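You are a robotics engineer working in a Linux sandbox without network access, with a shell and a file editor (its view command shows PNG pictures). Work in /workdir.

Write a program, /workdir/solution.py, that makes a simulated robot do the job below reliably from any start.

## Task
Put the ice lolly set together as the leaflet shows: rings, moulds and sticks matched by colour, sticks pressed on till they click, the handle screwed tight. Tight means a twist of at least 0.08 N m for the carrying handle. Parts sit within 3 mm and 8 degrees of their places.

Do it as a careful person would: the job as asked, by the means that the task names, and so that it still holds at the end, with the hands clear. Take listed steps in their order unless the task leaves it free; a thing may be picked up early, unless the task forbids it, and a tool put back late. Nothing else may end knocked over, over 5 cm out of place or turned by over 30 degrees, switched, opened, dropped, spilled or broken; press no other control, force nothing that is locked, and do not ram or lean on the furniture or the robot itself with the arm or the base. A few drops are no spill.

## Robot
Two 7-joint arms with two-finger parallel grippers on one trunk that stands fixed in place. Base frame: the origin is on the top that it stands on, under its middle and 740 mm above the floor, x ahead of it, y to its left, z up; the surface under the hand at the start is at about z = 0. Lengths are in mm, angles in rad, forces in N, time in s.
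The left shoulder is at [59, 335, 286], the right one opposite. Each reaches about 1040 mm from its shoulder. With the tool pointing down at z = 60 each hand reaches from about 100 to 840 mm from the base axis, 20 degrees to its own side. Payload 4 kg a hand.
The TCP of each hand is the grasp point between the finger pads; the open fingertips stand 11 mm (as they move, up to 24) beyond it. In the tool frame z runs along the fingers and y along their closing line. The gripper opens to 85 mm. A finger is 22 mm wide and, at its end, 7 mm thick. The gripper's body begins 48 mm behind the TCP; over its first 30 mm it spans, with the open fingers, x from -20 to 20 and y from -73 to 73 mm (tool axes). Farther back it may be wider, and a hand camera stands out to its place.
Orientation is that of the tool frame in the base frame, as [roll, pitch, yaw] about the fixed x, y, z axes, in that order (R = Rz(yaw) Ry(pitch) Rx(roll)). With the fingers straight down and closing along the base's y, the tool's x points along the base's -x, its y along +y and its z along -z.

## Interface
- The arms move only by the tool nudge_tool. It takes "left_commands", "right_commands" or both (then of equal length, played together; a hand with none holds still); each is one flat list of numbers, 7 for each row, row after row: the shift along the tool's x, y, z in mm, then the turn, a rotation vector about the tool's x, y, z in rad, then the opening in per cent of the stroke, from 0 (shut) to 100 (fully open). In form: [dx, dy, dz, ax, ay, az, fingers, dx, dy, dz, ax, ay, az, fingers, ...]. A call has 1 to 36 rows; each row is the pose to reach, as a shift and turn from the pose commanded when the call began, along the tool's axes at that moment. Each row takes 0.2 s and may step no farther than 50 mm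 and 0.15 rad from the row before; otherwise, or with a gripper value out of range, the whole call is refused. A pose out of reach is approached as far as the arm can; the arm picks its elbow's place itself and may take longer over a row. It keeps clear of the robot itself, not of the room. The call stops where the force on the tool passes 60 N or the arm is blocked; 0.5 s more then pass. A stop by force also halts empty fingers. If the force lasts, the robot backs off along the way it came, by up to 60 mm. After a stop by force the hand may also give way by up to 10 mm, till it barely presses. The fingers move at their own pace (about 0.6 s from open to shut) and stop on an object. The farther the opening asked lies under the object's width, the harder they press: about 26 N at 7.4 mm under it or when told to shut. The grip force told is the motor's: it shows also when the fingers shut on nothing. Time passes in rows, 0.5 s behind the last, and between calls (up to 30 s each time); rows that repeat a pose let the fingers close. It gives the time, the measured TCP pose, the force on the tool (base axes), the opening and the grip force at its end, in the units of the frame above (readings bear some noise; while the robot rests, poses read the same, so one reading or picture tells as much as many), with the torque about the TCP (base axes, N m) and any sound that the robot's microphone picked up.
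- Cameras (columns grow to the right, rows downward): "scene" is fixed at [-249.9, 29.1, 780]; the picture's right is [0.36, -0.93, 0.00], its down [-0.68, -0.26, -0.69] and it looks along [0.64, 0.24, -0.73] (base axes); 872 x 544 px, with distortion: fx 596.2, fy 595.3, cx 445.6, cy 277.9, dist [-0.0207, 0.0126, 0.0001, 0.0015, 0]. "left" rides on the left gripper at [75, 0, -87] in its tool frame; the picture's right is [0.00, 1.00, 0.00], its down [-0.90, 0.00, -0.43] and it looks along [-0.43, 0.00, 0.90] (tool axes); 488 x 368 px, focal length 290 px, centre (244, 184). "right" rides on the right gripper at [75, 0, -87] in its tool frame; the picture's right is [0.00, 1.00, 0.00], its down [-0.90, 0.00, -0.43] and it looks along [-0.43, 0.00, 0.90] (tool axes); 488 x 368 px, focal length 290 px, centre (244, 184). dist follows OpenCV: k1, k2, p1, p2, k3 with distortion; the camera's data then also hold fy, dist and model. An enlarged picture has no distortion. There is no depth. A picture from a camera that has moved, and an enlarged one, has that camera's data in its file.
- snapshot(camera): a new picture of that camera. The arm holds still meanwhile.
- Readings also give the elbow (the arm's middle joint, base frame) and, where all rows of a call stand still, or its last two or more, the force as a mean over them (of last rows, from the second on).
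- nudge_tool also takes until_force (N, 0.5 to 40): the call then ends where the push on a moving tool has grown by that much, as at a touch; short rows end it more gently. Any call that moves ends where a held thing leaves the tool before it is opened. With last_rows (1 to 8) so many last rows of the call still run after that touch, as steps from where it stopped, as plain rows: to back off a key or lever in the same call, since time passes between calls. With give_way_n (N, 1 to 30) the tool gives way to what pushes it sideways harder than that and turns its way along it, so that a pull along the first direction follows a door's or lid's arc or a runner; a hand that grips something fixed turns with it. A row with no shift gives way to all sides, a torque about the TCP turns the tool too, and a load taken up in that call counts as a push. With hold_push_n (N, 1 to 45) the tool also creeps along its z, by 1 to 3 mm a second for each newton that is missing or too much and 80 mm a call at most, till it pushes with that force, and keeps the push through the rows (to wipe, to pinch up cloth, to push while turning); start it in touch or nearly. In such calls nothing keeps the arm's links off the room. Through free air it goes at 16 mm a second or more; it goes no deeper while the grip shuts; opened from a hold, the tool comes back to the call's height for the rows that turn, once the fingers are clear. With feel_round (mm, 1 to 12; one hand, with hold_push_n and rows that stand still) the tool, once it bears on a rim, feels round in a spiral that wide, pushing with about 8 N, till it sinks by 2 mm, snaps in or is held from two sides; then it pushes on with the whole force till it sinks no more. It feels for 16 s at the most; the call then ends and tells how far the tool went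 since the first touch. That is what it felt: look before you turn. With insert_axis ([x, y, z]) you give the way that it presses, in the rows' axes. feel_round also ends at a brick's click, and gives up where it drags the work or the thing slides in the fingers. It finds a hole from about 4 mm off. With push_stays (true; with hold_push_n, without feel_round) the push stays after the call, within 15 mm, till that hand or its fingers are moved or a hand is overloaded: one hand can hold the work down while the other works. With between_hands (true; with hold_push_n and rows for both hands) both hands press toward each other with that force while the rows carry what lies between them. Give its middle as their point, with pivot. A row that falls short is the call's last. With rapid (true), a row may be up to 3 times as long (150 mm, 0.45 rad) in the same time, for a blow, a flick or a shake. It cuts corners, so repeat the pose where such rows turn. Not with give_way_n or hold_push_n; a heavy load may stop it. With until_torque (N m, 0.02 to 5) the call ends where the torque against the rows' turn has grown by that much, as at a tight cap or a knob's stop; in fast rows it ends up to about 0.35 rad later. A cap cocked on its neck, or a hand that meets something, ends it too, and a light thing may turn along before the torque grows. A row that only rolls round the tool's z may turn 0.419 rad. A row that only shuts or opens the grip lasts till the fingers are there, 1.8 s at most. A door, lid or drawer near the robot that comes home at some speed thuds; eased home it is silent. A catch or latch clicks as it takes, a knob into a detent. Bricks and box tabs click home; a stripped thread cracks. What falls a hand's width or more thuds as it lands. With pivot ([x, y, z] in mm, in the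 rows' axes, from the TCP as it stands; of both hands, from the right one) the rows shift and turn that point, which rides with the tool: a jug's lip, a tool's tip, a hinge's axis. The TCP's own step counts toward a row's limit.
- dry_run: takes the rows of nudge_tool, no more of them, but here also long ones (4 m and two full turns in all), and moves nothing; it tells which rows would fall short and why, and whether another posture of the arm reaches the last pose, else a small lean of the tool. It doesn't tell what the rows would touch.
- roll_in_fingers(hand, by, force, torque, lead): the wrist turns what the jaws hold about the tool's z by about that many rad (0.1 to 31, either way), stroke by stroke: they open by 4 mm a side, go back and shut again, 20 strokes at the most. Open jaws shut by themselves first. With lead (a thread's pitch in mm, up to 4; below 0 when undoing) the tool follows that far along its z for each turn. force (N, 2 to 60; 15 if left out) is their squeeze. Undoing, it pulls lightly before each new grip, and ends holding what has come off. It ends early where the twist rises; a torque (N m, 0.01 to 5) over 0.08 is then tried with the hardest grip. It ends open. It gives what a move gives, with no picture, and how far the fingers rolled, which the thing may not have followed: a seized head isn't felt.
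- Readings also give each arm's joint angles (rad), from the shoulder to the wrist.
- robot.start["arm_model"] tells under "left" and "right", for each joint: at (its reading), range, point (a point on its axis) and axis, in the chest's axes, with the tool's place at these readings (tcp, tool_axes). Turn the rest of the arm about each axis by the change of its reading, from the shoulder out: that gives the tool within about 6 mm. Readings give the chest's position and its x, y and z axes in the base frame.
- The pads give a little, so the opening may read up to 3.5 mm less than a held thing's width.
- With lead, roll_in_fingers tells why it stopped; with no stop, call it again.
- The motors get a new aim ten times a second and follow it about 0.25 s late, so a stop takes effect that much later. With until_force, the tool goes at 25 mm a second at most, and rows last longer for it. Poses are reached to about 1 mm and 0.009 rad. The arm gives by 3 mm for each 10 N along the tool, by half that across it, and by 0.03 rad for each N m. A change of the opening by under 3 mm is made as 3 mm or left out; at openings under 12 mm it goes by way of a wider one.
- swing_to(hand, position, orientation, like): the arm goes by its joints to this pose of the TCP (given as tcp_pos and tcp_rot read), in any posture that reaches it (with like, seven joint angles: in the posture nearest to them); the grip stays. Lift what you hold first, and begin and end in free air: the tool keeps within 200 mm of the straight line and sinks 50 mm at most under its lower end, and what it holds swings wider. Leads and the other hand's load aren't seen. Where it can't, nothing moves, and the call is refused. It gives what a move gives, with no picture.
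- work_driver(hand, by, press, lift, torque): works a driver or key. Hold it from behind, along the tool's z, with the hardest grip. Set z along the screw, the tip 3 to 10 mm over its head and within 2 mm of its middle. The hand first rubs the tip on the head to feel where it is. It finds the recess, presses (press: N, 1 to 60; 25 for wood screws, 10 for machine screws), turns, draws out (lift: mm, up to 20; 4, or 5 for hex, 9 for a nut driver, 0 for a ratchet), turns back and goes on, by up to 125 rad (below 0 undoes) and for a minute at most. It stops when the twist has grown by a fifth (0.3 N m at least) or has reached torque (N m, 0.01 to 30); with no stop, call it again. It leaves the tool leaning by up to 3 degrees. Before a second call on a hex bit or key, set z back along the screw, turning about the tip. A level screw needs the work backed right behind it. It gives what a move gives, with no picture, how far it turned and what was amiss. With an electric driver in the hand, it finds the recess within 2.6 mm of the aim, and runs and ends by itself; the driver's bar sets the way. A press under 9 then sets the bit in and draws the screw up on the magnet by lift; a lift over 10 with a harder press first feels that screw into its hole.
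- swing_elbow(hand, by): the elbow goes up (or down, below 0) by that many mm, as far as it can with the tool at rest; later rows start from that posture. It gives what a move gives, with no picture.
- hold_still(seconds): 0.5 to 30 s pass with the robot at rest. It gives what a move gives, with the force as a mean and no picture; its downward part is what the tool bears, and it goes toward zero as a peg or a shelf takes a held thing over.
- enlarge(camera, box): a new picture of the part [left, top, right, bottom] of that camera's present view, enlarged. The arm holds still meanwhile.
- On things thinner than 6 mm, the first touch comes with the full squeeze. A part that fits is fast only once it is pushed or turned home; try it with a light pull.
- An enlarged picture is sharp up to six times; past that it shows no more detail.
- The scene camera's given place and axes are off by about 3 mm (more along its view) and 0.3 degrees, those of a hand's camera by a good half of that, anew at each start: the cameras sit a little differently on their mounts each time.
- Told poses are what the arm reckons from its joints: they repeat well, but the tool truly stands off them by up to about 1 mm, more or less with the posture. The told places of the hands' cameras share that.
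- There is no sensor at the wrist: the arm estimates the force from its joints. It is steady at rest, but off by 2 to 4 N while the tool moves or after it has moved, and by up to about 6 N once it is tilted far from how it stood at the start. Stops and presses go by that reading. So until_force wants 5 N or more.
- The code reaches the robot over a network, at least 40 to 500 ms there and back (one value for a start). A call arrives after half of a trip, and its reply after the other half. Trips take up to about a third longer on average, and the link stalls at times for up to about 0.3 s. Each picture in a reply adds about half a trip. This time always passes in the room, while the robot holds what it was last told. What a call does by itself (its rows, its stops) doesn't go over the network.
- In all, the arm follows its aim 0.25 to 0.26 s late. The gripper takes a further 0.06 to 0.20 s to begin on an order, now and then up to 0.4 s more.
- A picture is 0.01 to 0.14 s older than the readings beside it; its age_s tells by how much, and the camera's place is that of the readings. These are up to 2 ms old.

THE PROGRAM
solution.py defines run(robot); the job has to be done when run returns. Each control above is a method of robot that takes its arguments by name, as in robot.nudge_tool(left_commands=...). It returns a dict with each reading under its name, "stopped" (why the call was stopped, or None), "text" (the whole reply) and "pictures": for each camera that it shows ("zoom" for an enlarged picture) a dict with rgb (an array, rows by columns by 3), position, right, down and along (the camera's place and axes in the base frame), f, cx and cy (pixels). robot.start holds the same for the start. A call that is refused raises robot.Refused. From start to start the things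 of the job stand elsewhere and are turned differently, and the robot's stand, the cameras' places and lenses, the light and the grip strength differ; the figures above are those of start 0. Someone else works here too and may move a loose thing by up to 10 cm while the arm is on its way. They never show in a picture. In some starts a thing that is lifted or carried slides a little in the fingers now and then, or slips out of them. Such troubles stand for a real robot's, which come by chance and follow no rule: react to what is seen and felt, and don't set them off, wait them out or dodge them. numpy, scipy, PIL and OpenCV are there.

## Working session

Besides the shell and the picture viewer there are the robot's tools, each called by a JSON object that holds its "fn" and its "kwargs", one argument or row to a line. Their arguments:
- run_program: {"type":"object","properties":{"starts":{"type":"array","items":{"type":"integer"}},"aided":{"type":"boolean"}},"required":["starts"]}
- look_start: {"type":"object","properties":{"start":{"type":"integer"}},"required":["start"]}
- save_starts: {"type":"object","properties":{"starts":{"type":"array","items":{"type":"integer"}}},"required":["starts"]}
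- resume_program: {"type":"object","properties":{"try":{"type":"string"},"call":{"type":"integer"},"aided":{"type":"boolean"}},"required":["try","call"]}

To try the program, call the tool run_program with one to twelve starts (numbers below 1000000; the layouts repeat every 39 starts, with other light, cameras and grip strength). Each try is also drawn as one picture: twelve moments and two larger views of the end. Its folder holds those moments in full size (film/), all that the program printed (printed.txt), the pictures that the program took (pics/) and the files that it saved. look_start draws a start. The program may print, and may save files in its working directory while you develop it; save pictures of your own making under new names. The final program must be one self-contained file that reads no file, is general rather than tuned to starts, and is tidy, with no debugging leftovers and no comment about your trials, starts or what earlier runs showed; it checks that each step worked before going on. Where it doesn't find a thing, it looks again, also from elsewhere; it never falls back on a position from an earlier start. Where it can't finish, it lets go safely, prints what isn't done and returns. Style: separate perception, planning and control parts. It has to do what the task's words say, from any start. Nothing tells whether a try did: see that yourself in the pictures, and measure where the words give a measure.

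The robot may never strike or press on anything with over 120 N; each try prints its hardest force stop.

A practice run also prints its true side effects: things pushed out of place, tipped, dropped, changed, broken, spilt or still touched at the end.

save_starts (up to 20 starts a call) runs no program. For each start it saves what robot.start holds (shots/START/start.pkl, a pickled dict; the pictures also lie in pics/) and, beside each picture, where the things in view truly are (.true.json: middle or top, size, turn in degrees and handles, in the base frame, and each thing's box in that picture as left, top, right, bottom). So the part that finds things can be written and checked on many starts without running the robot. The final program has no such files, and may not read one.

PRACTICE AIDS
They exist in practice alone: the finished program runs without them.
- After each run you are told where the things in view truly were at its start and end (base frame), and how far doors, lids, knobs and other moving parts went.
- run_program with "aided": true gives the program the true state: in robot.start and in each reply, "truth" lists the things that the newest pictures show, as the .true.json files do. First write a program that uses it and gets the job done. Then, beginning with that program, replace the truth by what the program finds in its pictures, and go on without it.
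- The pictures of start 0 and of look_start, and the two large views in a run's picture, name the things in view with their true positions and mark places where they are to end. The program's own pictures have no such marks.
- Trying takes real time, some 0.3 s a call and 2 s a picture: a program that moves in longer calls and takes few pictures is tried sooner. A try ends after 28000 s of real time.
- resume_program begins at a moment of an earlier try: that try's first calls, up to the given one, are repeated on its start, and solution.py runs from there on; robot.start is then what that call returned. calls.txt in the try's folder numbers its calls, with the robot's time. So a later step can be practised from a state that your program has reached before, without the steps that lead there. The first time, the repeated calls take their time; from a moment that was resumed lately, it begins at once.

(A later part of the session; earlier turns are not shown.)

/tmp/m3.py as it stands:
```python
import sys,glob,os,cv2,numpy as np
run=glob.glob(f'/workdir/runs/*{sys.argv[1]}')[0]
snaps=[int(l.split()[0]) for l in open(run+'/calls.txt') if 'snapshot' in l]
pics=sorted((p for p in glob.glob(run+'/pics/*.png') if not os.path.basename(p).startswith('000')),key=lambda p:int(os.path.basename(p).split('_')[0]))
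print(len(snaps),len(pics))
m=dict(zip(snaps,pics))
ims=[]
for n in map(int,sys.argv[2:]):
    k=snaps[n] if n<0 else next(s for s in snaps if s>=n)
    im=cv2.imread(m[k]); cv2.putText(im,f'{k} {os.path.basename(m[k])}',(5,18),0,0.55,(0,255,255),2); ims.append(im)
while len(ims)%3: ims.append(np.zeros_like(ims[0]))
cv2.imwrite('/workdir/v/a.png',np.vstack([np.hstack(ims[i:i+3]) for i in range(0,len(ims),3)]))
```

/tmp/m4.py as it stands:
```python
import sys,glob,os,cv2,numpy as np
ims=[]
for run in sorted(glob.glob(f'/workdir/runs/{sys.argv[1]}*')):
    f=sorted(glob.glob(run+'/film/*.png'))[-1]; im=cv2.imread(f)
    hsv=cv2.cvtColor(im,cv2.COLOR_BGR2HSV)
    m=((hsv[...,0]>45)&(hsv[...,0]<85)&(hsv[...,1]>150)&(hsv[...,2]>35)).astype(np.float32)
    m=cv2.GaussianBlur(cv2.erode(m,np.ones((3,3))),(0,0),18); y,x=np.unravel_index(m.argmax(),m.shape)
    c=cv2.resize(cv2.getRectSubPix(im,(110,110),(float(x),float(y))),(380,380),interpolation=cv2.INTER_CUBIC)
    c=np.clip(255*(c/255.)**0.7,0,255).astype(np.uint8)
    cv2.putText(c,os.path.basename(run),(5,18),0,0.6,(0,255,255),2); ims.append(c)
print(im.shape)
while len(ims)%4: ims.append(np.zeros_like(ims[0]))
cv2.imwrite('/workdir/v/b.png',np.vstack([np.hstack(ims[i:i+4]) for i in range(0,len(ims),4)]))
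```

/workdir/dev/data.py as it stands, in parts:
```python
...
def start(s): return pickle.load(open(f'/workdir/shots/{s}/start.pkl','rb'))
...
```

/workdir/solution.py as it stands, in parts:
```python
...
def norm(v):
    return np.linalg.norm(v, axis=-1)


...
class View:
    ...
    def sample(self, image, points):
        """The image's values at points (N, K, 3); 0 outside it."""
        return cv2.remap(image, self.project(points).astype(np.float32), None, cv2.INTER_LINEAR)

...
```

View /workdir/v/a.png

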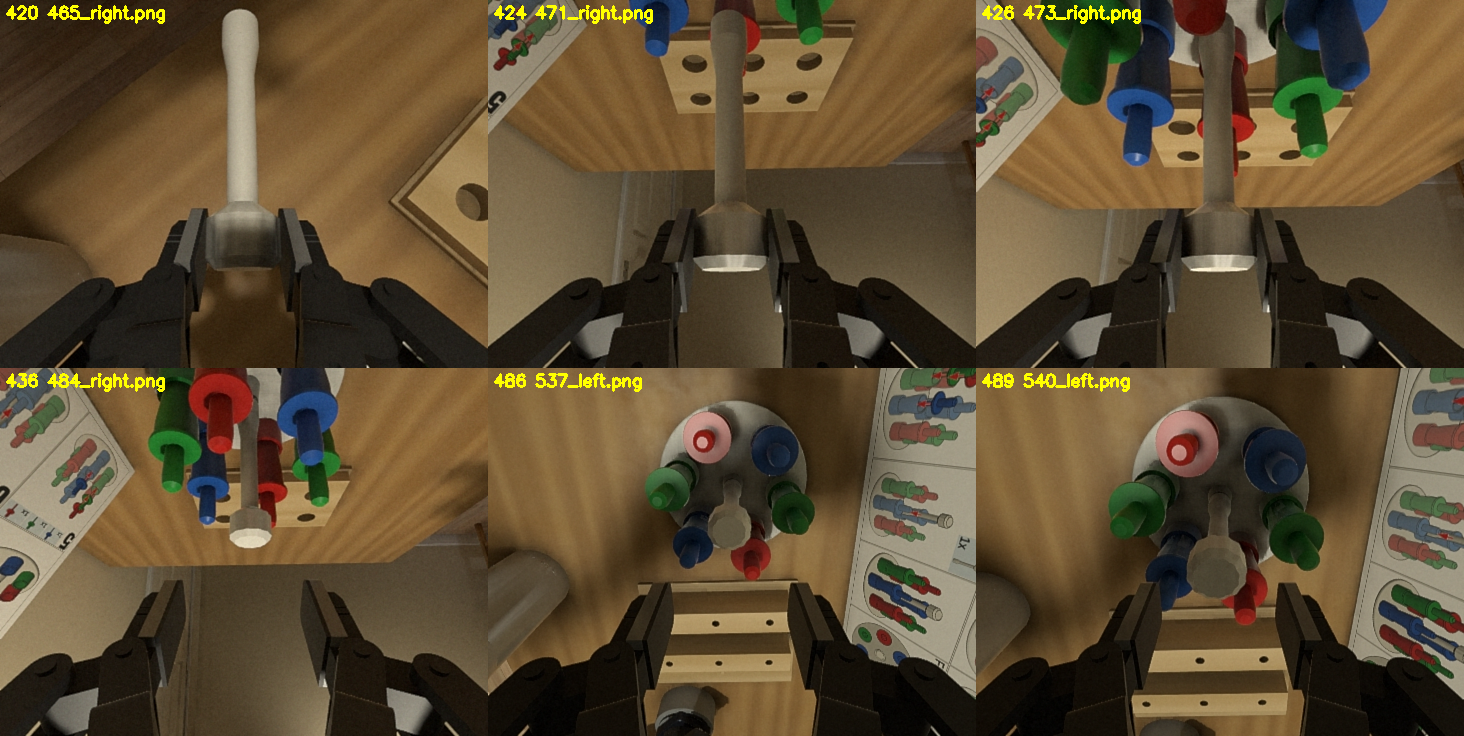

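```bash
cd /workdir && cmp solution.py /tmp/solution_040.py && python3 - <<'E'
import random,glob,re
used={int(re.search(r'start(\d+)',p).group(1)) for p in glob.glob('runs/*')}
recent={int(re.search(r'start(\d+)',p).group(1))%39 for b in ('033','035','040') for p in glob.glob(f'runs/{b}*')}
random.seed(5); L=random.sample(sorted(set(range(39))-recent),8)
S=[39*random.randrange(300,20000)+l for l in L]; print(L,S,[s in used for s in S])
E
df -h /workdir /tmp | tail -2; free -m
```

```text
[34, 17, 22, 29, 0, 27, 16, 21] [77995, 212138, 156373, 486827, 611130, 326808, 498280, 706584] [False, False, False, False, False, False, False, False]
/dev/vda        252G  8.3G   73G  11% /
/dev/vda        252G  8.3G   73G  11% /
               total        used        free      shared  buff/cache   available
Mem:            3984         364        3551          13         310        3620
Swap:              0           0           0
```

{"fn": "run_program", "kwargs": {
  "starts": [77995,212138,156373,486827,611130,326808,498280,706584],
  "aided": false
}}

```text
start 77995: the program ran to its end; ended at 1229 s after 531 calls; force stops 0; side effects: none; picture: runs/041_start77995/film.png
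truly, at the start (base frame, mm): lolly stand middle [337.0, 315.0, 22.0], turned -137.0 degrees; lolly mould middle [500.0, 390.0, 47.0], turned -123.0 degrees; lolly mould middle [481.0, 489.0, 47.0], turned -123.0 degrees; lolly mould middle [545.0, 280.0, 39.0], turned 120.0 degrees; lolly mould middle [441.0, 429.0, 47.0], turned -123.0 degrees; lolly mould middle [598.0, 413.0, 47.0], turned -123.0 degrees; lolly mould middle [539.0, 451.0, 47.0], turned -123.0 degrees; lolly stick middle [151.0, 143.0, 59.0], turned -138.0 degrees; lolly stick middle [244.0, 38.0, 59.0], turned -138.0 degrees; lolly stick middle [250.0, 137.0, 59.0], turned -138.0 degrees; lolly stick middle [366.0, 132.0, 23.0], turned -41.0 degrees; lolly stick middle [170.0, 303.0, 23.0], turned 58.0 degrees; lolly stick middle [198.0, 91.0, 59.0], turned -138.0 degrees; carrying handle middle [116.0, 45.0, 22.0], turned -53.0 degrees; lolly leaflet middle [500.0, 21.0, 133.0], turned -136.0 degrees; mould board middle [520.0, 421.0, 12.0], turned -123.0 degrees
truly, at the end (base frame, mm): lolly stand middle [336.0, 314.0, 22.0], turned -140.0 degrees; lolly mould middle [382.0, 352.0, 49.0], turned -112.0 degrees; lolly mould middle [346.0, 255.0, 49.0], turned -127.0 degrees; lolly mould middle [392.0, 293.0, 49.0], turned 148.0 degrees; lolly mould middle [291.0, 275.0, 49.0], turned 129.0 degrees; lolly mould middle [326.0, 372.0, 49.0], turned -170.0 degrees; lolly mould middle [281.0, 334.0, 49.0], turned -97.0 degrees; lolly stick middle [291.0, 275.0, 82.0], turned 173.0 degrees; lolly stick middle [346.0, 255.0, 82.0], turned -82.0 degrees; lolly stick middle [281.0, 334.0, 82.0], turned -127.0 degrees; lolly stick middle [382.0, 352.0, 82.0], turned -83.0 degrees; lolly stick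 middle [326.0, 372.0, 82.0], turned 12.0 degrees; lolly stick middle [392.0, 293.0, 82.0], turned -126.0 degrees; carrying handle middle [336.0, 314.0, 96.0], turned -88.0 degrees
The handle is tight at a twist of 0.67 N m.
The set is put together.

start 212138: the program ran to its end; ended at 1861 s after 803 calls; force stops 0; side effects: none; picture: runs/041_start212138/film.png
truly, at the start (base frame, mm): lolly stand middle [300.0, 327.0, 22.0], turned -125.0 degrees; lolly mould middle [494.0, 395.0, 47.0], turned -135.0 degrees; lolly mould middle [496.0, 496.0, 47.0], turned -135.0 degrees; lolly mould middle [544.0, 346.0, 47.0], turned -135.0 degrees; lolly mould middle [426.0, 512.0, 39.0], turned -179.0 degrees; lolly mould middle [595.0, 397.0, 47.0], turned -135.0 degrees; lolly mould middle [545.0, 446.0, 47.0], turned -135.0 degrees; lolly stick middle [152.0, 152.0, 59.0], turned -135.0 degrees; lolly stick middle [265.0, -13.0, 23.0], turned -83.0 degrees; lolly stick middle [251.0, 152.0, 59.0], turned -135.0 degrees; lolly stick middle [354.0, 47.0, 24.0], turned 55.0 degrees; lolly stick middle [143.0, 252.0, 23.0], turned -115.0 degrees; lolly stick middle [202.0, 102.0, 59.0], turned -135.0 degrees; carrying handle middle [95.0, 70.0, 18.0], turned -179.0 degrees; lolly leaflet middle [563.0, 80.0, 133.0], turned -134.0 degrees; stick board middle [202.0, 102.0, 30.0], turned -135.0 degrees
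truly, at the end (base frame, mm): lolly stand middle [299.0, 326.0, 22.0], turned -125.0 degrees; lolly mould middle [333.0, 376.0, 49.0], turned 180.0 degrees; lolly mould middle [324.0, 273.0, 49.0], turned -121.0 degrees; lolly mould middle [358.0, 322.0, 49.0], turned 179.0 degrees; lolly mould middle [264.0, 278.0, 49.0], turned 87.0 degrees; lolly mould middle [274.0, 381.0, 49.0], turned -172.0 degrees; lolly mould middle [240.0, 332.0, 49.0], turned 16.0 degrees; lolly stick middle [264.0, 278.0, 82.0], turned -166.0 degrees; lolly stick middle [324.0, 273.0, 82.0], turned -11.0 degrees; lolly stick middle [240.0, 332.0, 82.0], turned 171.0 degrees; lolly stick middle [333.0, 376.0, 82.0], turned 47.0 degrees; lolly stick middle [274.0, 381.0, 82.0], turned -4.0 degrees; lolly stick middle [358.0, 322.0, 82.0], turned -30.0 degrees; carrying handle middle [299.0, 326.0, 96.0], turned -133.0 degrees
Trouble: the green stick slipped out of the fingers
Trouble: the green stick isn't where it was put
Trouble: the red stick slipped out of the fingers
Trouble: the green stick has slid in the fingers
Trouble: the handle lies differently
Trouble: the handle lies differently
Trouble: the handle lies differently
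Trouble: the handle lies differently
The handle is tight at a twist of 0.47 N m.
The set is put together.

start 156373: the program ran to its end; ended at 987 s after 513 calls; force stops 0; side effects: none; picture: runs/041_start156373/film.png
truly, at the start (base frame, mm): lolly stand middle [304.0, 429.0, 22.0], turned 134.0 degrees; lolly mould middle [494.0, 466.0, 47.0], turned -135.0 degrees; lolly mould middle [496.0, 566.0, 47.0], turned -135.0 degrees; lolly mould middle [544.0, 416.0, 47.0], turned -135.0 degrees; lolly mould middle [407.0, 563.0, 39.0], turned 131.0 degrees; lolly mould middle [595.0, 467.0, 47.0], turned -135.0 degrees; lolly mould middle [545.0, 517.0, 47.0], turned -135.0 degrees; lolly stick middle [152.0, 223.0, 59.0], turned -135.0 degrees; lolly stick middle [251.0, 124.0, 59.0], turned -135.0 degrees; lolly stick middle [251.0, 223.0, 59.0], turned -135.0 degrees; lolly stick middle [382.0, 164.0, 17.0], turned -49.0 degrees; lolly stick middle [205.0, 326.0, 23.0], turned 1.0 degrees; lolly stick middle [202.0, 173.0, 59.0], turned -135.0 degrees; carrying handle middle [138.0, 66.0, 17.0], turned 180.0 degrees; mould board middle [520.0, 491.0, 12.0], turned -135.0 degrees; lolly leaflet middle [571.0, 136.0, 133.0], turned -135.0 degrees
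truly, at the end (base frame, mm): lolly stand middle [307.0, 431.0, 22.0], turned 136.0 degrees; lolly mould middle [264.0, 473.0, 49.0], turned -73.0 degrees; lolly mould middle [364.0, 446.0, 49.0], turned -178.0 degrees; lolly mould middle [321.0, 488.0, 49.0], turned -103.0 degrees; lolly mould middle [349.0, 388.0, 49.0], turned 126.0 degrees; lolly mould middle [250.0, 414.0, 49.0], turned 167.0 degrees; lolly mould middle [292.0, 372.0, 49.0], turned 122.0 degrees; lolly stick middle [349.0, 388.0, 82.0], turned 165.0 degrees; lolly stick middle [364.0, 446.0, 82.0], turned -118.0 degrees; lolly stick middle [321.0, 488.0, 82.0], turned -88.0 degrees; lolly stick middle [264.0, 473.0, 82.0], turned 66.0 degrees; lolly stick middle [250.0, 414.0, 82.0], turned -170.0 degrees; lolly stick middle [292.0, 372.0, 82.0], turned -88.0 degrees; carrying handle middle [307.0, 431.0, 96.0], turned -83.0 degrees
The handle is tight at a twist of 0.58 N m.
The set is put together.

start 486827: the program ran to its end; ended at 1332 s after 603 calls; force stops 0; side effects: none; picture: runs/041_start486827/film.png
truly, at the start (base frame, mm): lolly stand middle [287.0, 123.0, 22.0], turned 6.0 degrees; lolly mould middle [319.0, 281.0, 47.0], turned -87.0 degrees; lolly mould middle [246.0, 350.0, 47.0], turned -87.0 degrees; lolly mould middle [471.0, 279.0, 24.0], turned -92.0 degrees; lolly mould middle [250.0, 278.0, 47.0], turned -87.0 degrees; lolly mould middle [386.0, 357.0, 47.0], turned -87.0 degrees; lolly mould middle [316.0, 353.0, 47.0], turned -87.0 degrees; lolly stick middle [250.0, -135.0, 59.0], turned -90.0 degrees; lolly stick middle [404.0, -173.0, 31.0], turned -147.0 degrees; lolly stick middle [320.0, -65.0, 59.0], turned -90.0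 degrees; lolly stick middle [509.0, 67.0, 23.0], turned -26.0 degrees; lolly stick middle [192.0, -44.0, 23.0], turned 162.0 degrees; lolly stick middle [320.0, -135.0, 59.0], turned -90.0 degrees; carrying handle middle [373.0, -298.0, 14.0], turned -170.0 degrees; mould board middle [318.0, 317.0, 12.0], turned -87.0 degrees; stick board middle [320.0, -135.0, 30.0], turned -90.0 degrees
truly, at the end (base frame, mm): lolly stand middle [288.0, 125.0, 22.0], turned 5.0 degrees; lolly mould middle [228.0, 119.0, 49.0], turned -135.0 degrees; lolly mould middle [263.0, 71.0, 49.0], turned -57.0 degrees; lolly mould middle [322.0, 76.0, 49.0], turned 145.0 degrees; lolly mould middle [347.0, 130.0, 49.0], turned -132.0 degrees; lolly mould middle [313.0, 180.0, 49.0], turned 138.0 degrees; lolly mould middle [253.0, 174.0, 49.0], turned -13.0 degrees; lolly stick middle [347.0, 130.0, 82.0], turned -76.0 degrees; lolly stick middle [263.0, 71.0, 82.0], turned -9.0 degrees; lolly stick middle [253.0, 174.0, 82.0], turned -45.0 degrees; lolly stick middle [228.0, 119.0, 82.0], turned 169.0 degrees; lolly stick middle [313.0, 180.0, 82.0], turned -32.0 degrees; lolly stick middle [322.0, 76.0, 82.0], turned -66.0 degrees; carrying handle middle [288.0, 125.0, 96.0], turned -46.0 degrees; stick board middle [320.0, -135.0, 30.0], turned -90.0 degrees
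Trouble: the green stick isn't where it was put
The handle is tight at a twist of 0.46 N m.
The set is put together.

start 611130: the program ran to its end; ended at 1425 s after 578 calls; force stops 0; side effects: none; picture: runs/041_start611130/film.png
truly, at the start (base frame, mm): lolly stand middle [352.0, 284.0, 22.0], turned -135.0 degrees; lolly mould middle [448.0, 362.0, 39.0], turned -19.0 degrees; lolly mould middle [496.0, 496.0, 47.0], turned -135.0 degrees; lolly mould middle [544.0, 346.0, 47.0], turned -135.0 degrees; lolly mould middle [392.0, 520.0, 17.0], turned -144.0 degrees; lolly mould middle [595.0, 397.0, 47.0], turned -135.0 degrees; lolly mould middle [545.0, 446.0, 47.0], turned -135.0 degrees; lolly stick middle [100.0, 104.0, 31.0], turned -140.0 degrees; lolly stick middle [251.0, 53.0, 59.0], turned -135.0 degrees; lolly stick middle [255.0, 217.0, 23.0], turned 16.0 degrees; lolly stick middle [301.0, 102.0, 59.0], turned -135.0 degrees; lolly stick middle [105.0, 216.0, 18.0], turned -149.0 degrees; lolly stick middle [202.0, 102.0, 59.0], turned -135.0 degrees; carrying handle middle [167.0, 30.0, 17.0], turned -179.0 degrees; lolly leaflet middle [543.0, 71.0, 133.0], turned -136.0 degrees; stick board middle [202.0, 102.0, 30.0], turned -135.0 degrees
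truly, at the end (base frame, mm): lolly stand middle [351.0, 283.0, 22.0], turned -137.0 degrees; lolly mould middle [307.0, 241.0, 49.0], turned -34.0 degrees; lolly mould middle [364.0, 225.0, 49.0], turned 148.0 degrees; lolly mould middle [408.0, 267.0, 49.0], turned -122.0 degrees; lolly mould middle [395.0, 325.0, 49.0], turned -46.0 degrees; lolly mould middle [337.0, 342.0, 49.0], turned -168.0 degrees; lolly mould middle [294.0, 301.0, 49.0], turned -166.0 degrees; lolly stick middle [395.0, 325.0, 82.0], turned 25.0 degrees; lolly stick middle [364.0, 225.0, 82.0], turned -167.0 degrees; lolly stick middle [294.0, 301.0, 82.0], turned -48.0 degrees; lolly stick middle [307.0, 241.0, 82.0], turned -151.0 degrees; lolly stick middle [337.0, 342.0, 82.0], turned -50.0 degrees; lolly stick middle [408.0, 267.0, 82.0], turned -47.0 degrees; carrying handle middle [351.0, 283.0, 96.0], turned 110.0 degrees
The handle is tight at a twist of 0.58 N m.
The set is put together.

start 326808: the program ran to its end; ended at 1053 s after 540 calls; force stops 0; side effects: none; picture: runs/041_start326808/film.png
truly, at the start (base frame, mm): lolly stand middle [295.0, 106.0, 22.0], turned 11.0 degrees; lolly mould middle [308.0, 278.0, 47.0], turned -85.0 degrees; lolly mould middle [232.0, 344.0, 47.0], turned -85.0 degrees; lolly mould middle [378.0, 285.0, 47.0], turned -85.0 degrees; lolly mould middle [239.0, 272.0, 47.0], turned -85.0 degrees; lolly mould middle [371.0, 357.0, 47.0], turned -85.0 degrees; lolly mould middle [302.0, 350.0, 47.0], turned -85.0 degrees; lolly stick middle [250.0, -135.0, 59.0], turned -90.0 degrees; lolly stick middle [390.0, -135.0, 59.0], turned -90.0 degrees; lolly stick middle [320.0, -65.0, 59.0], turned -90.0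 degrees; lolly stick middle [452.0, 12.0, 23.0], turned 178.0 degrees; lolly stick middle [203.0, -35.0, 31.0], turned 174.0 degrees; lolly stick middle [320.0, -135.0, 59.0], turned -90.0 degrees; carrying handle middle [350.0, -225.0, 17.0], turned -108.0 degrees; stick board middle [320.0, -135.0, 30.0], turned -90.0 degrees; lolly leaflet middle [608.0, 100.0, 133.0], turned -90.0 degrees
truly, at the end (base frame, mm): lolly stand middle [293.0, 106.0, 22.0], turned 8.0 degrees; lolly mould middle [234.0, 97.0, 49.0], turned -149.0 degrees; lolly mould middle [272.0, 50.0, 49.0], turned -58.0 degrees; lolly mould middle [255.0, 153.0, 49.0], turned -164.0 degrees; lolly mould middle [353.0, 116.0, 49.0], turned -115.0 degrees; lolly mould middle [315.0, 162.0, 49.0], turned -57.0 degrees; lolly mould middle [330.0, 60.0, 49.0], turned -86.0 degrees; lolly stick middle [353.0, 116.0, 82.0], turned -46.0 degrees; lolly stick middle [315.0, 162.0, 82.0], turned -90.0 degrees; lolly stick middle [255.0, 153.0, 82.0], turned -45.0 degrees; lolly stick middle [234.0, 97.0, 82.0], turned -101.0 degrees; lolly stick middle [272.0, 50.0, 82.0], turned 49.0 degrees; lolly stick middle [330.0, 60.0, 82.0], turned -58.0 degrees; carrying handle middle [293.0, 106.0, 96.0], turned -124.0 degrees; stick board middle [320.0, -135.0, 30.0], turned -90.0 degrees
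Trouble: the red stick has slid in the fingers
The handle is tight at a twist of 0.64 N m.
The set is put together.

start 498280: the program ran to its end; ended at 1192 s after 559 calls; force stops 0; side effects: none; picture: runs/041_start498280/film.png
truly, at the start (base frame, mm): lolly stand middle [351.0, 375.0, 22.0], turned -139.0 degrees; lolly mould middle [530.0, 431.0, 47.0], turned -135.0 degrees; lolly mould middle [531.0, 531.0, 47.0], turned -135.0 degrees; lolly mould middle [626.0, 300.0, 35.0], turned -178.0 degrees; lolly mould middle [480.0, 480.0, 47.0], turned -135.0 degrees; lolly mould middle [630.0, 432.0, 47.0], turned -135.0 degrees; lolly mould middle [581.0, 481.0, 47.0], turned -135.0 degrees; lolly stick middle [187.0, 187.0, 59.0], turned -135.0 degrees; lolly stick middle [294.0, 39.0, 29.0], turned 71.0 degrees; lolly stick middle [335.0, 269.0, 23.0], turned 37.0 degrees; lolly stick middle [405.0, 136.0, 23.0], turned 35.0 degrees; lolly stick middle [237.0, 237.0, 59.0], turned -135.0 degrees; lolly stick middle [237.0, 138.0, 59.0], turned -135.0 degrees; carrying handle middle [201.0, 70.0, 20.0], turned -6.0 degrees; lolly leaflet middle [593.0, 104.0, 133.0], turned -135.0 degrees; stick board middle [237.0, 138.0, 30.0], turned -135.0 degrees
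truly, at the end (base frame, mm): lolly stand middle [351.0, 375.0, 22.0], turned -139.0 degrees; lolly mould middle [397.0, 414.0, 49.0], turned -163.0 degrees; lolly mould middle [362.0, 316.0, 49.0], turned -120.0 degrees; lolly mould middle [295.0, 396.0, 49.0], turned 93.0 degrees; lolly mould middle [306.0, 336.0, 49.0], turned 134.0 degrees; lolly mould middle [341.0, 434.0, 49.0], turned 163.0 degrees; lolly mould middle [407.0, 356.0, 49.0], turned -180.0 degrees; lolly stick middle [306.0, 336.0, 82.0], turned -151.0 degrees; lolly stick middle [341.0, 434.0, 82.0], turned -28.0 degrees; lolly stick middle [295.0, 396.0, 82.0], turned -95.0 degrees; lolly stick middle [397.0, 414.0, 82.0], turned 121.0 degrees; lolly stick middle [362.0, 316.0, 82.0], turned 135.0 degrees; lolly stick middle [407.0, 356.0, 82.0], turned -45.0 degrees; carrying handle middle [351.0, 375.0, 96.0], turned 161.0 degrees
The handle is tight at a twist of 0.62 N m.
The set is put together.

start 706584: the program ran to its end; ended at 1288 s after 622 calls; force stops 0; side effects: none; picture: runs/041_start706584/film.png
truly, at the start (base frame, mm): lolly stand middle [400.0, 384.0, 22.0], turned -105.0 degrees; lolly mould middle [600.0, 431.0, 47.0], turned -135.0 degrees; lolly mould middle [532.0, 598.0, 17.0], turned 39.0 degrees; lolly mould middle [650.0, 381.0, 47.0], turned -135.0 degrees; lolly mould middle [551.0, 480.0, 47.0], turned -135.0 degrees; lolly mould middle [701.0, 432.0, 47.0], turned -135.0 degrees; lolly mould middle [651.0, 481.0, 47.0], turned -135.0 degrees; lolly stick middle [200.0, 174.0, 31.0], turned 165.0 degrees; lolly stick middle [338.0, 55.0, 31.0], turned 120.0 degrees; lolly stick middle [357.0, 187.0, 59.0], turned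 -135.0 degrees; lolly stick middle [455.0, 81.0, 22.0], turned 57.0 degrees; lolly stick middle [308.0, 237.0, 59.0], turned -135.0 degrees; lolly stick middle [308.0, 138.0, 59.0], turned -135.0 degrees; carrying handle middle [210.0, 51.0, 18.0], turned -118.0 degrees; stick board middle [308.0, 138.0, 30.0], turned -135.0 degrees; mould board middle [626.0, 456.0, 12.0], turned -135.0 degrees
truly, at the end (base frame, mm): lolly stand middle [399.0, 382.0, 22.0], turned -107.0 degrees; lolly mould middle [418.0, 440.0, 49.0], turned -138.0 degrees; lolly mould middle [359.0, 426.0, 49.0], turned 171.0 degrees; lolly mould middle [457.0, 396.0, 49.0], turned -167.0 degrees; lolly mould middle [382.0, 325.0, 49.0], turned -122.0 degrees; lolly mould middle [440.0, 339.0, 49.0], turned 155.0 degrees; lolly mould middle [340.0, 370.0, 49.0], turned 104.0 degrees; lolly stick middle [382.0, 325.0, 82.0], turned 163.0 degrees; lolly stick middle [359.0, 426.0, 82.0], turned -81.0 degrees; lolly stick middle [457.0, 396.0, 82.0], turned -136.0 degrees; lolly stick middle [418.0, 440.0, 82.0], turned 102.0 degrees; lolly stick middle [440.0, 339.0, 82.0], turned -106.0 degrees; lolly stick middle [340.0, 370.0, 82.0], turned -47.0 degrees; carrying handle middle [399.0, 382.0, 96.0], turned -112.0 degrees; blue t-shirt middle [22.0, -188.0, 32.0], its own corners (two of the hem, then the upper outer ends) [[-30.0, -247.0, 1.0], [15.0, -190.0, 1.0], [127.0, -223.0, 1.0], [-71.0, -172.0, 1.0]], the middle of its top edge [97.0, -144.0, 5.0], 20% lying open
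Trouble: the green stick slipped out of the fingers
The handle is tight at a twist of 0.29 N m.
The set is put together.
```

```bash
cd /workdir && python3 /tmp/m4.py 041 && ls runs/041_start77995 && python3 - <<'E'
import numpy as np
# stand x,y,yaw ; stick xy (each mould listed has the same xy) ; handle xy
E={8705:((388,320,-135),[(346,277),(404,262),(446,304),(431,361),(373,378),(331,336)],(388,320)),
8111:((318,313,-38),[(364,276),(263,291),(309,253),(271,351),(373,335),(327,372)],(318,313)),
8444:((345,230,-130),[(384,275),(365,173),(404,219),(307,184),(325,286),(286,241)],(345,230)),
8555:((336,302,-158),[(281,281),(345,362),(290,340),(392,325),(327,243),(383,266)],(336,302)),
9123:((357,216,-119),[(327,163),(387,164),(297,215),(385,269),(326,268),(416,217)],(357,216)),
9234:((353,355,-135),[(311,312),(369,296),(296,371),(396,396),(338,413),(411,339)],(353,355)),
9345:((313,295,139),[(359,256),(370,315),(302,236),(268,335),(256,275),(325,355)],(313,295)),
9678:((393,260,126),[(359,309),(452,266),(368,206),(427,211),(334,254),(417,315)],(393,260)),
77995:((336,314,-140),[(291,275),(346,255),(281,334),(382,352),(326,372),(392,293)],(336,314)),
212138:((299,326,-125),[(264,278),(324,273),(240,332),(333,376),(274,381),(358,322)],(299,326)),
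156373:((307,431,136),[(349,388),(364,446),(321,488),(264,473),(250,414),(292,372)],(307,431)),
486827:((288,125,5),[(347,130),(263,71),(253,174),(228,119),(313,180),(322,76)],(288,125)),
611130:((351,283,-137),[(395,325),(364,225),(294,301),(307,241),(337,342),(408,267)],(351,283)),
326808:((293,106,8),[(353,116),(315,162),(255,153),(234,97),(272,50),(330,60)],(293,106)),
498280:((351,375,-139),[(306,336),(341,434),(295,396),(397,414),(362,316),(407,356)],(351,375)),
706584:((399,382,-107),[(382,325),(359,426),(457,396),(418,440),(440,339),(340,370)],(399,382))}
for k,((x,y,a),S,h) in E.items():
    t=np.radians(a+60*np.arange(6)); R=np.c_[x+60*np.cos(t),y+60*np.sin(t)]
    d=np.linalg.norm(np.array(S)[:,None]-R,axis=-1)
    print(k,'worst %.1f mm'%d.min(1).max(),'rings filled',len(set(d.argmin(1))))
E
cmp solution.py /tmp/solution_040.py && echo same
```

```text
(400, 640, 3)
calls.txt
film
film.png
pics
printed.txt
solution.py
8705 worst 1.5 mm rings filled 6
8111 worst 1.3 mm rings filled 6
8444 worst 1.1 mm rings filled 6
8555 worst 1.7 mm rings filled 6
9123 worst 1.2 mm rings filled 6
9234 worst 1.5 mm rings filled 6
9345 worst 1.2 mm rings filled 6
9678 worst 1.3 mm rings filled 6
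77995 worst 1.5 mm rings filled 6
212138 worst 1.5 mm rings filled 6
156373 worst 1.8 mm rings filled 6
486827 worst 0.8 mm rings filled 6
611130 worst 1.6 mm rings filled 6
326808 worst 1.7 mm rings filled 6
498280 worst 1.6 mm rings filled 6
706584 worst 1.6 mm rings filled 6
same
```

View /workdir/v/b.png

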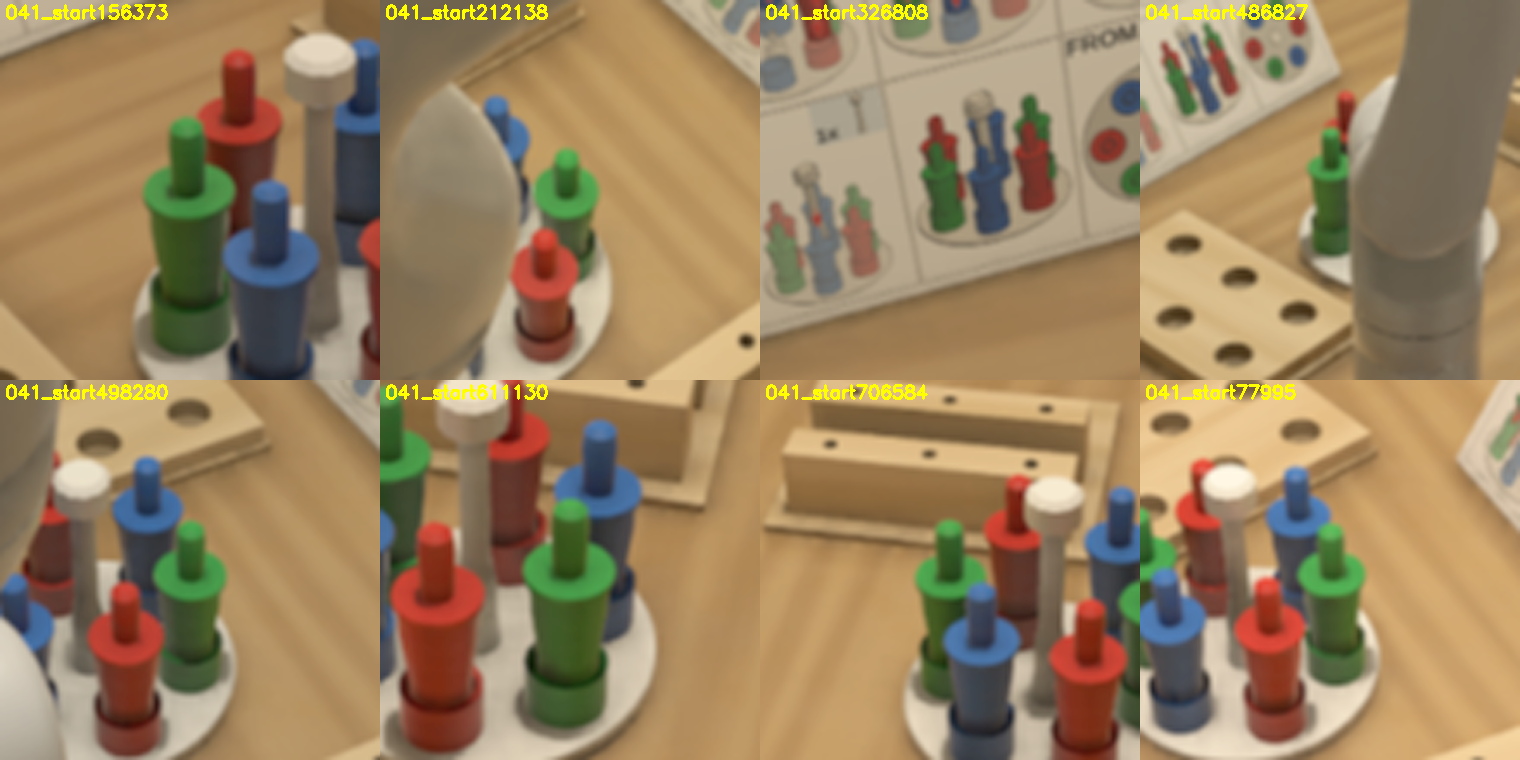

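```bash
cd /workdir && for r in 041_start212138 041_start486827 041_start326808 040_start8555; do python3 /tmp/m3.py $r -4 -3 -2 >/dev/null; cp v/a.png /tmp/$r.png; done; python3 -c "
import cv2,numpy as np
ims=[cv2.imread(f'/tmp/{r}.png') for r in ('041_start212138','041_start486827','041_start326808','040_start8555')]
im=np.vstack(ims); cv2.imwrite('v/a.png',np.clip(255*(im/255.)**0.75,0,255).astype(np.uint8))"
```

```text
(no output)
```

View /workdir/v/a.png

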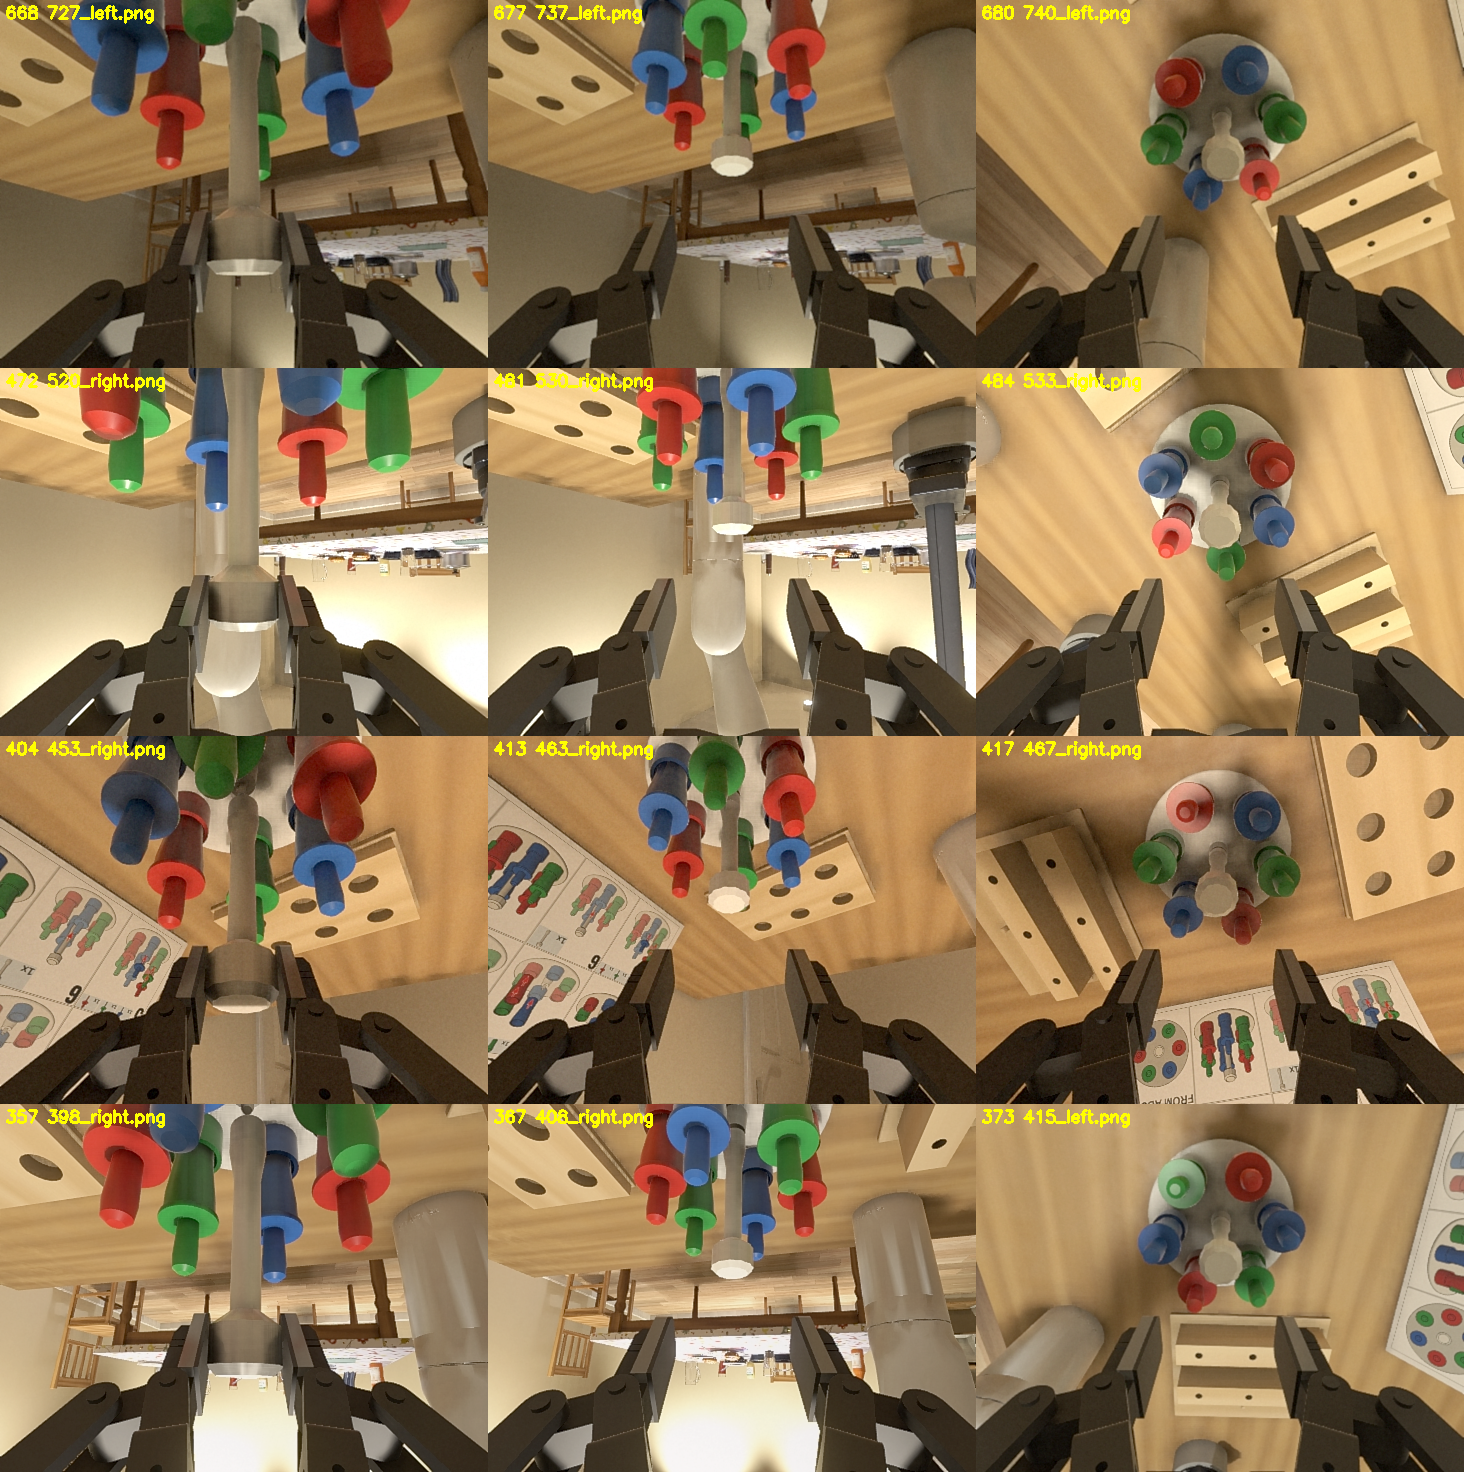

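```bash
cd /workdir && cmp solution.py runs/041_start706584/solution.py && cmp solution.py runs/040_start8705/solution.py && echo "identical to both batches"; grep -nEi "truth|pickle|imwrite|imread|[^_a-z.]open\(|debug|trial|earlier run|TODO" solution.py; grep -n "print(" solution.py; cat runs/04[01]_*/printed.txt | grep Trouble | sort | uniq -c
```

```text
identical to both batches
2342:                print(f"The handle is tight at a twist of {arm.twist - np.median(slack):.2f} N m.")
2456:        print(f"Trouble: {trouble}")
2492:    print("Not done: " + "; ".join(job.missing()) if job.missing() else "The set is put together.")
      2 Trouble: the blue mould has slid in the fingers
      1 Trouble: the green stick has slid in the fingers
      1 Trouble: the green stick isn't where it was
      2 Trouble: the green stick isn't where it was put
      2 Trouble: the green stick slipped out of the fingers
      1 Trouble: the handle isn't where it was put
      4 Trouble: the handle lies differently
      1 Trouble: the handle slipped out of the fingers
      1 Trouble: the red stick has slid in the fingers
      1 Trouble: the red stick isn't between the fingers
      1 Trouble: the red stick slipped out of the fingers
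```

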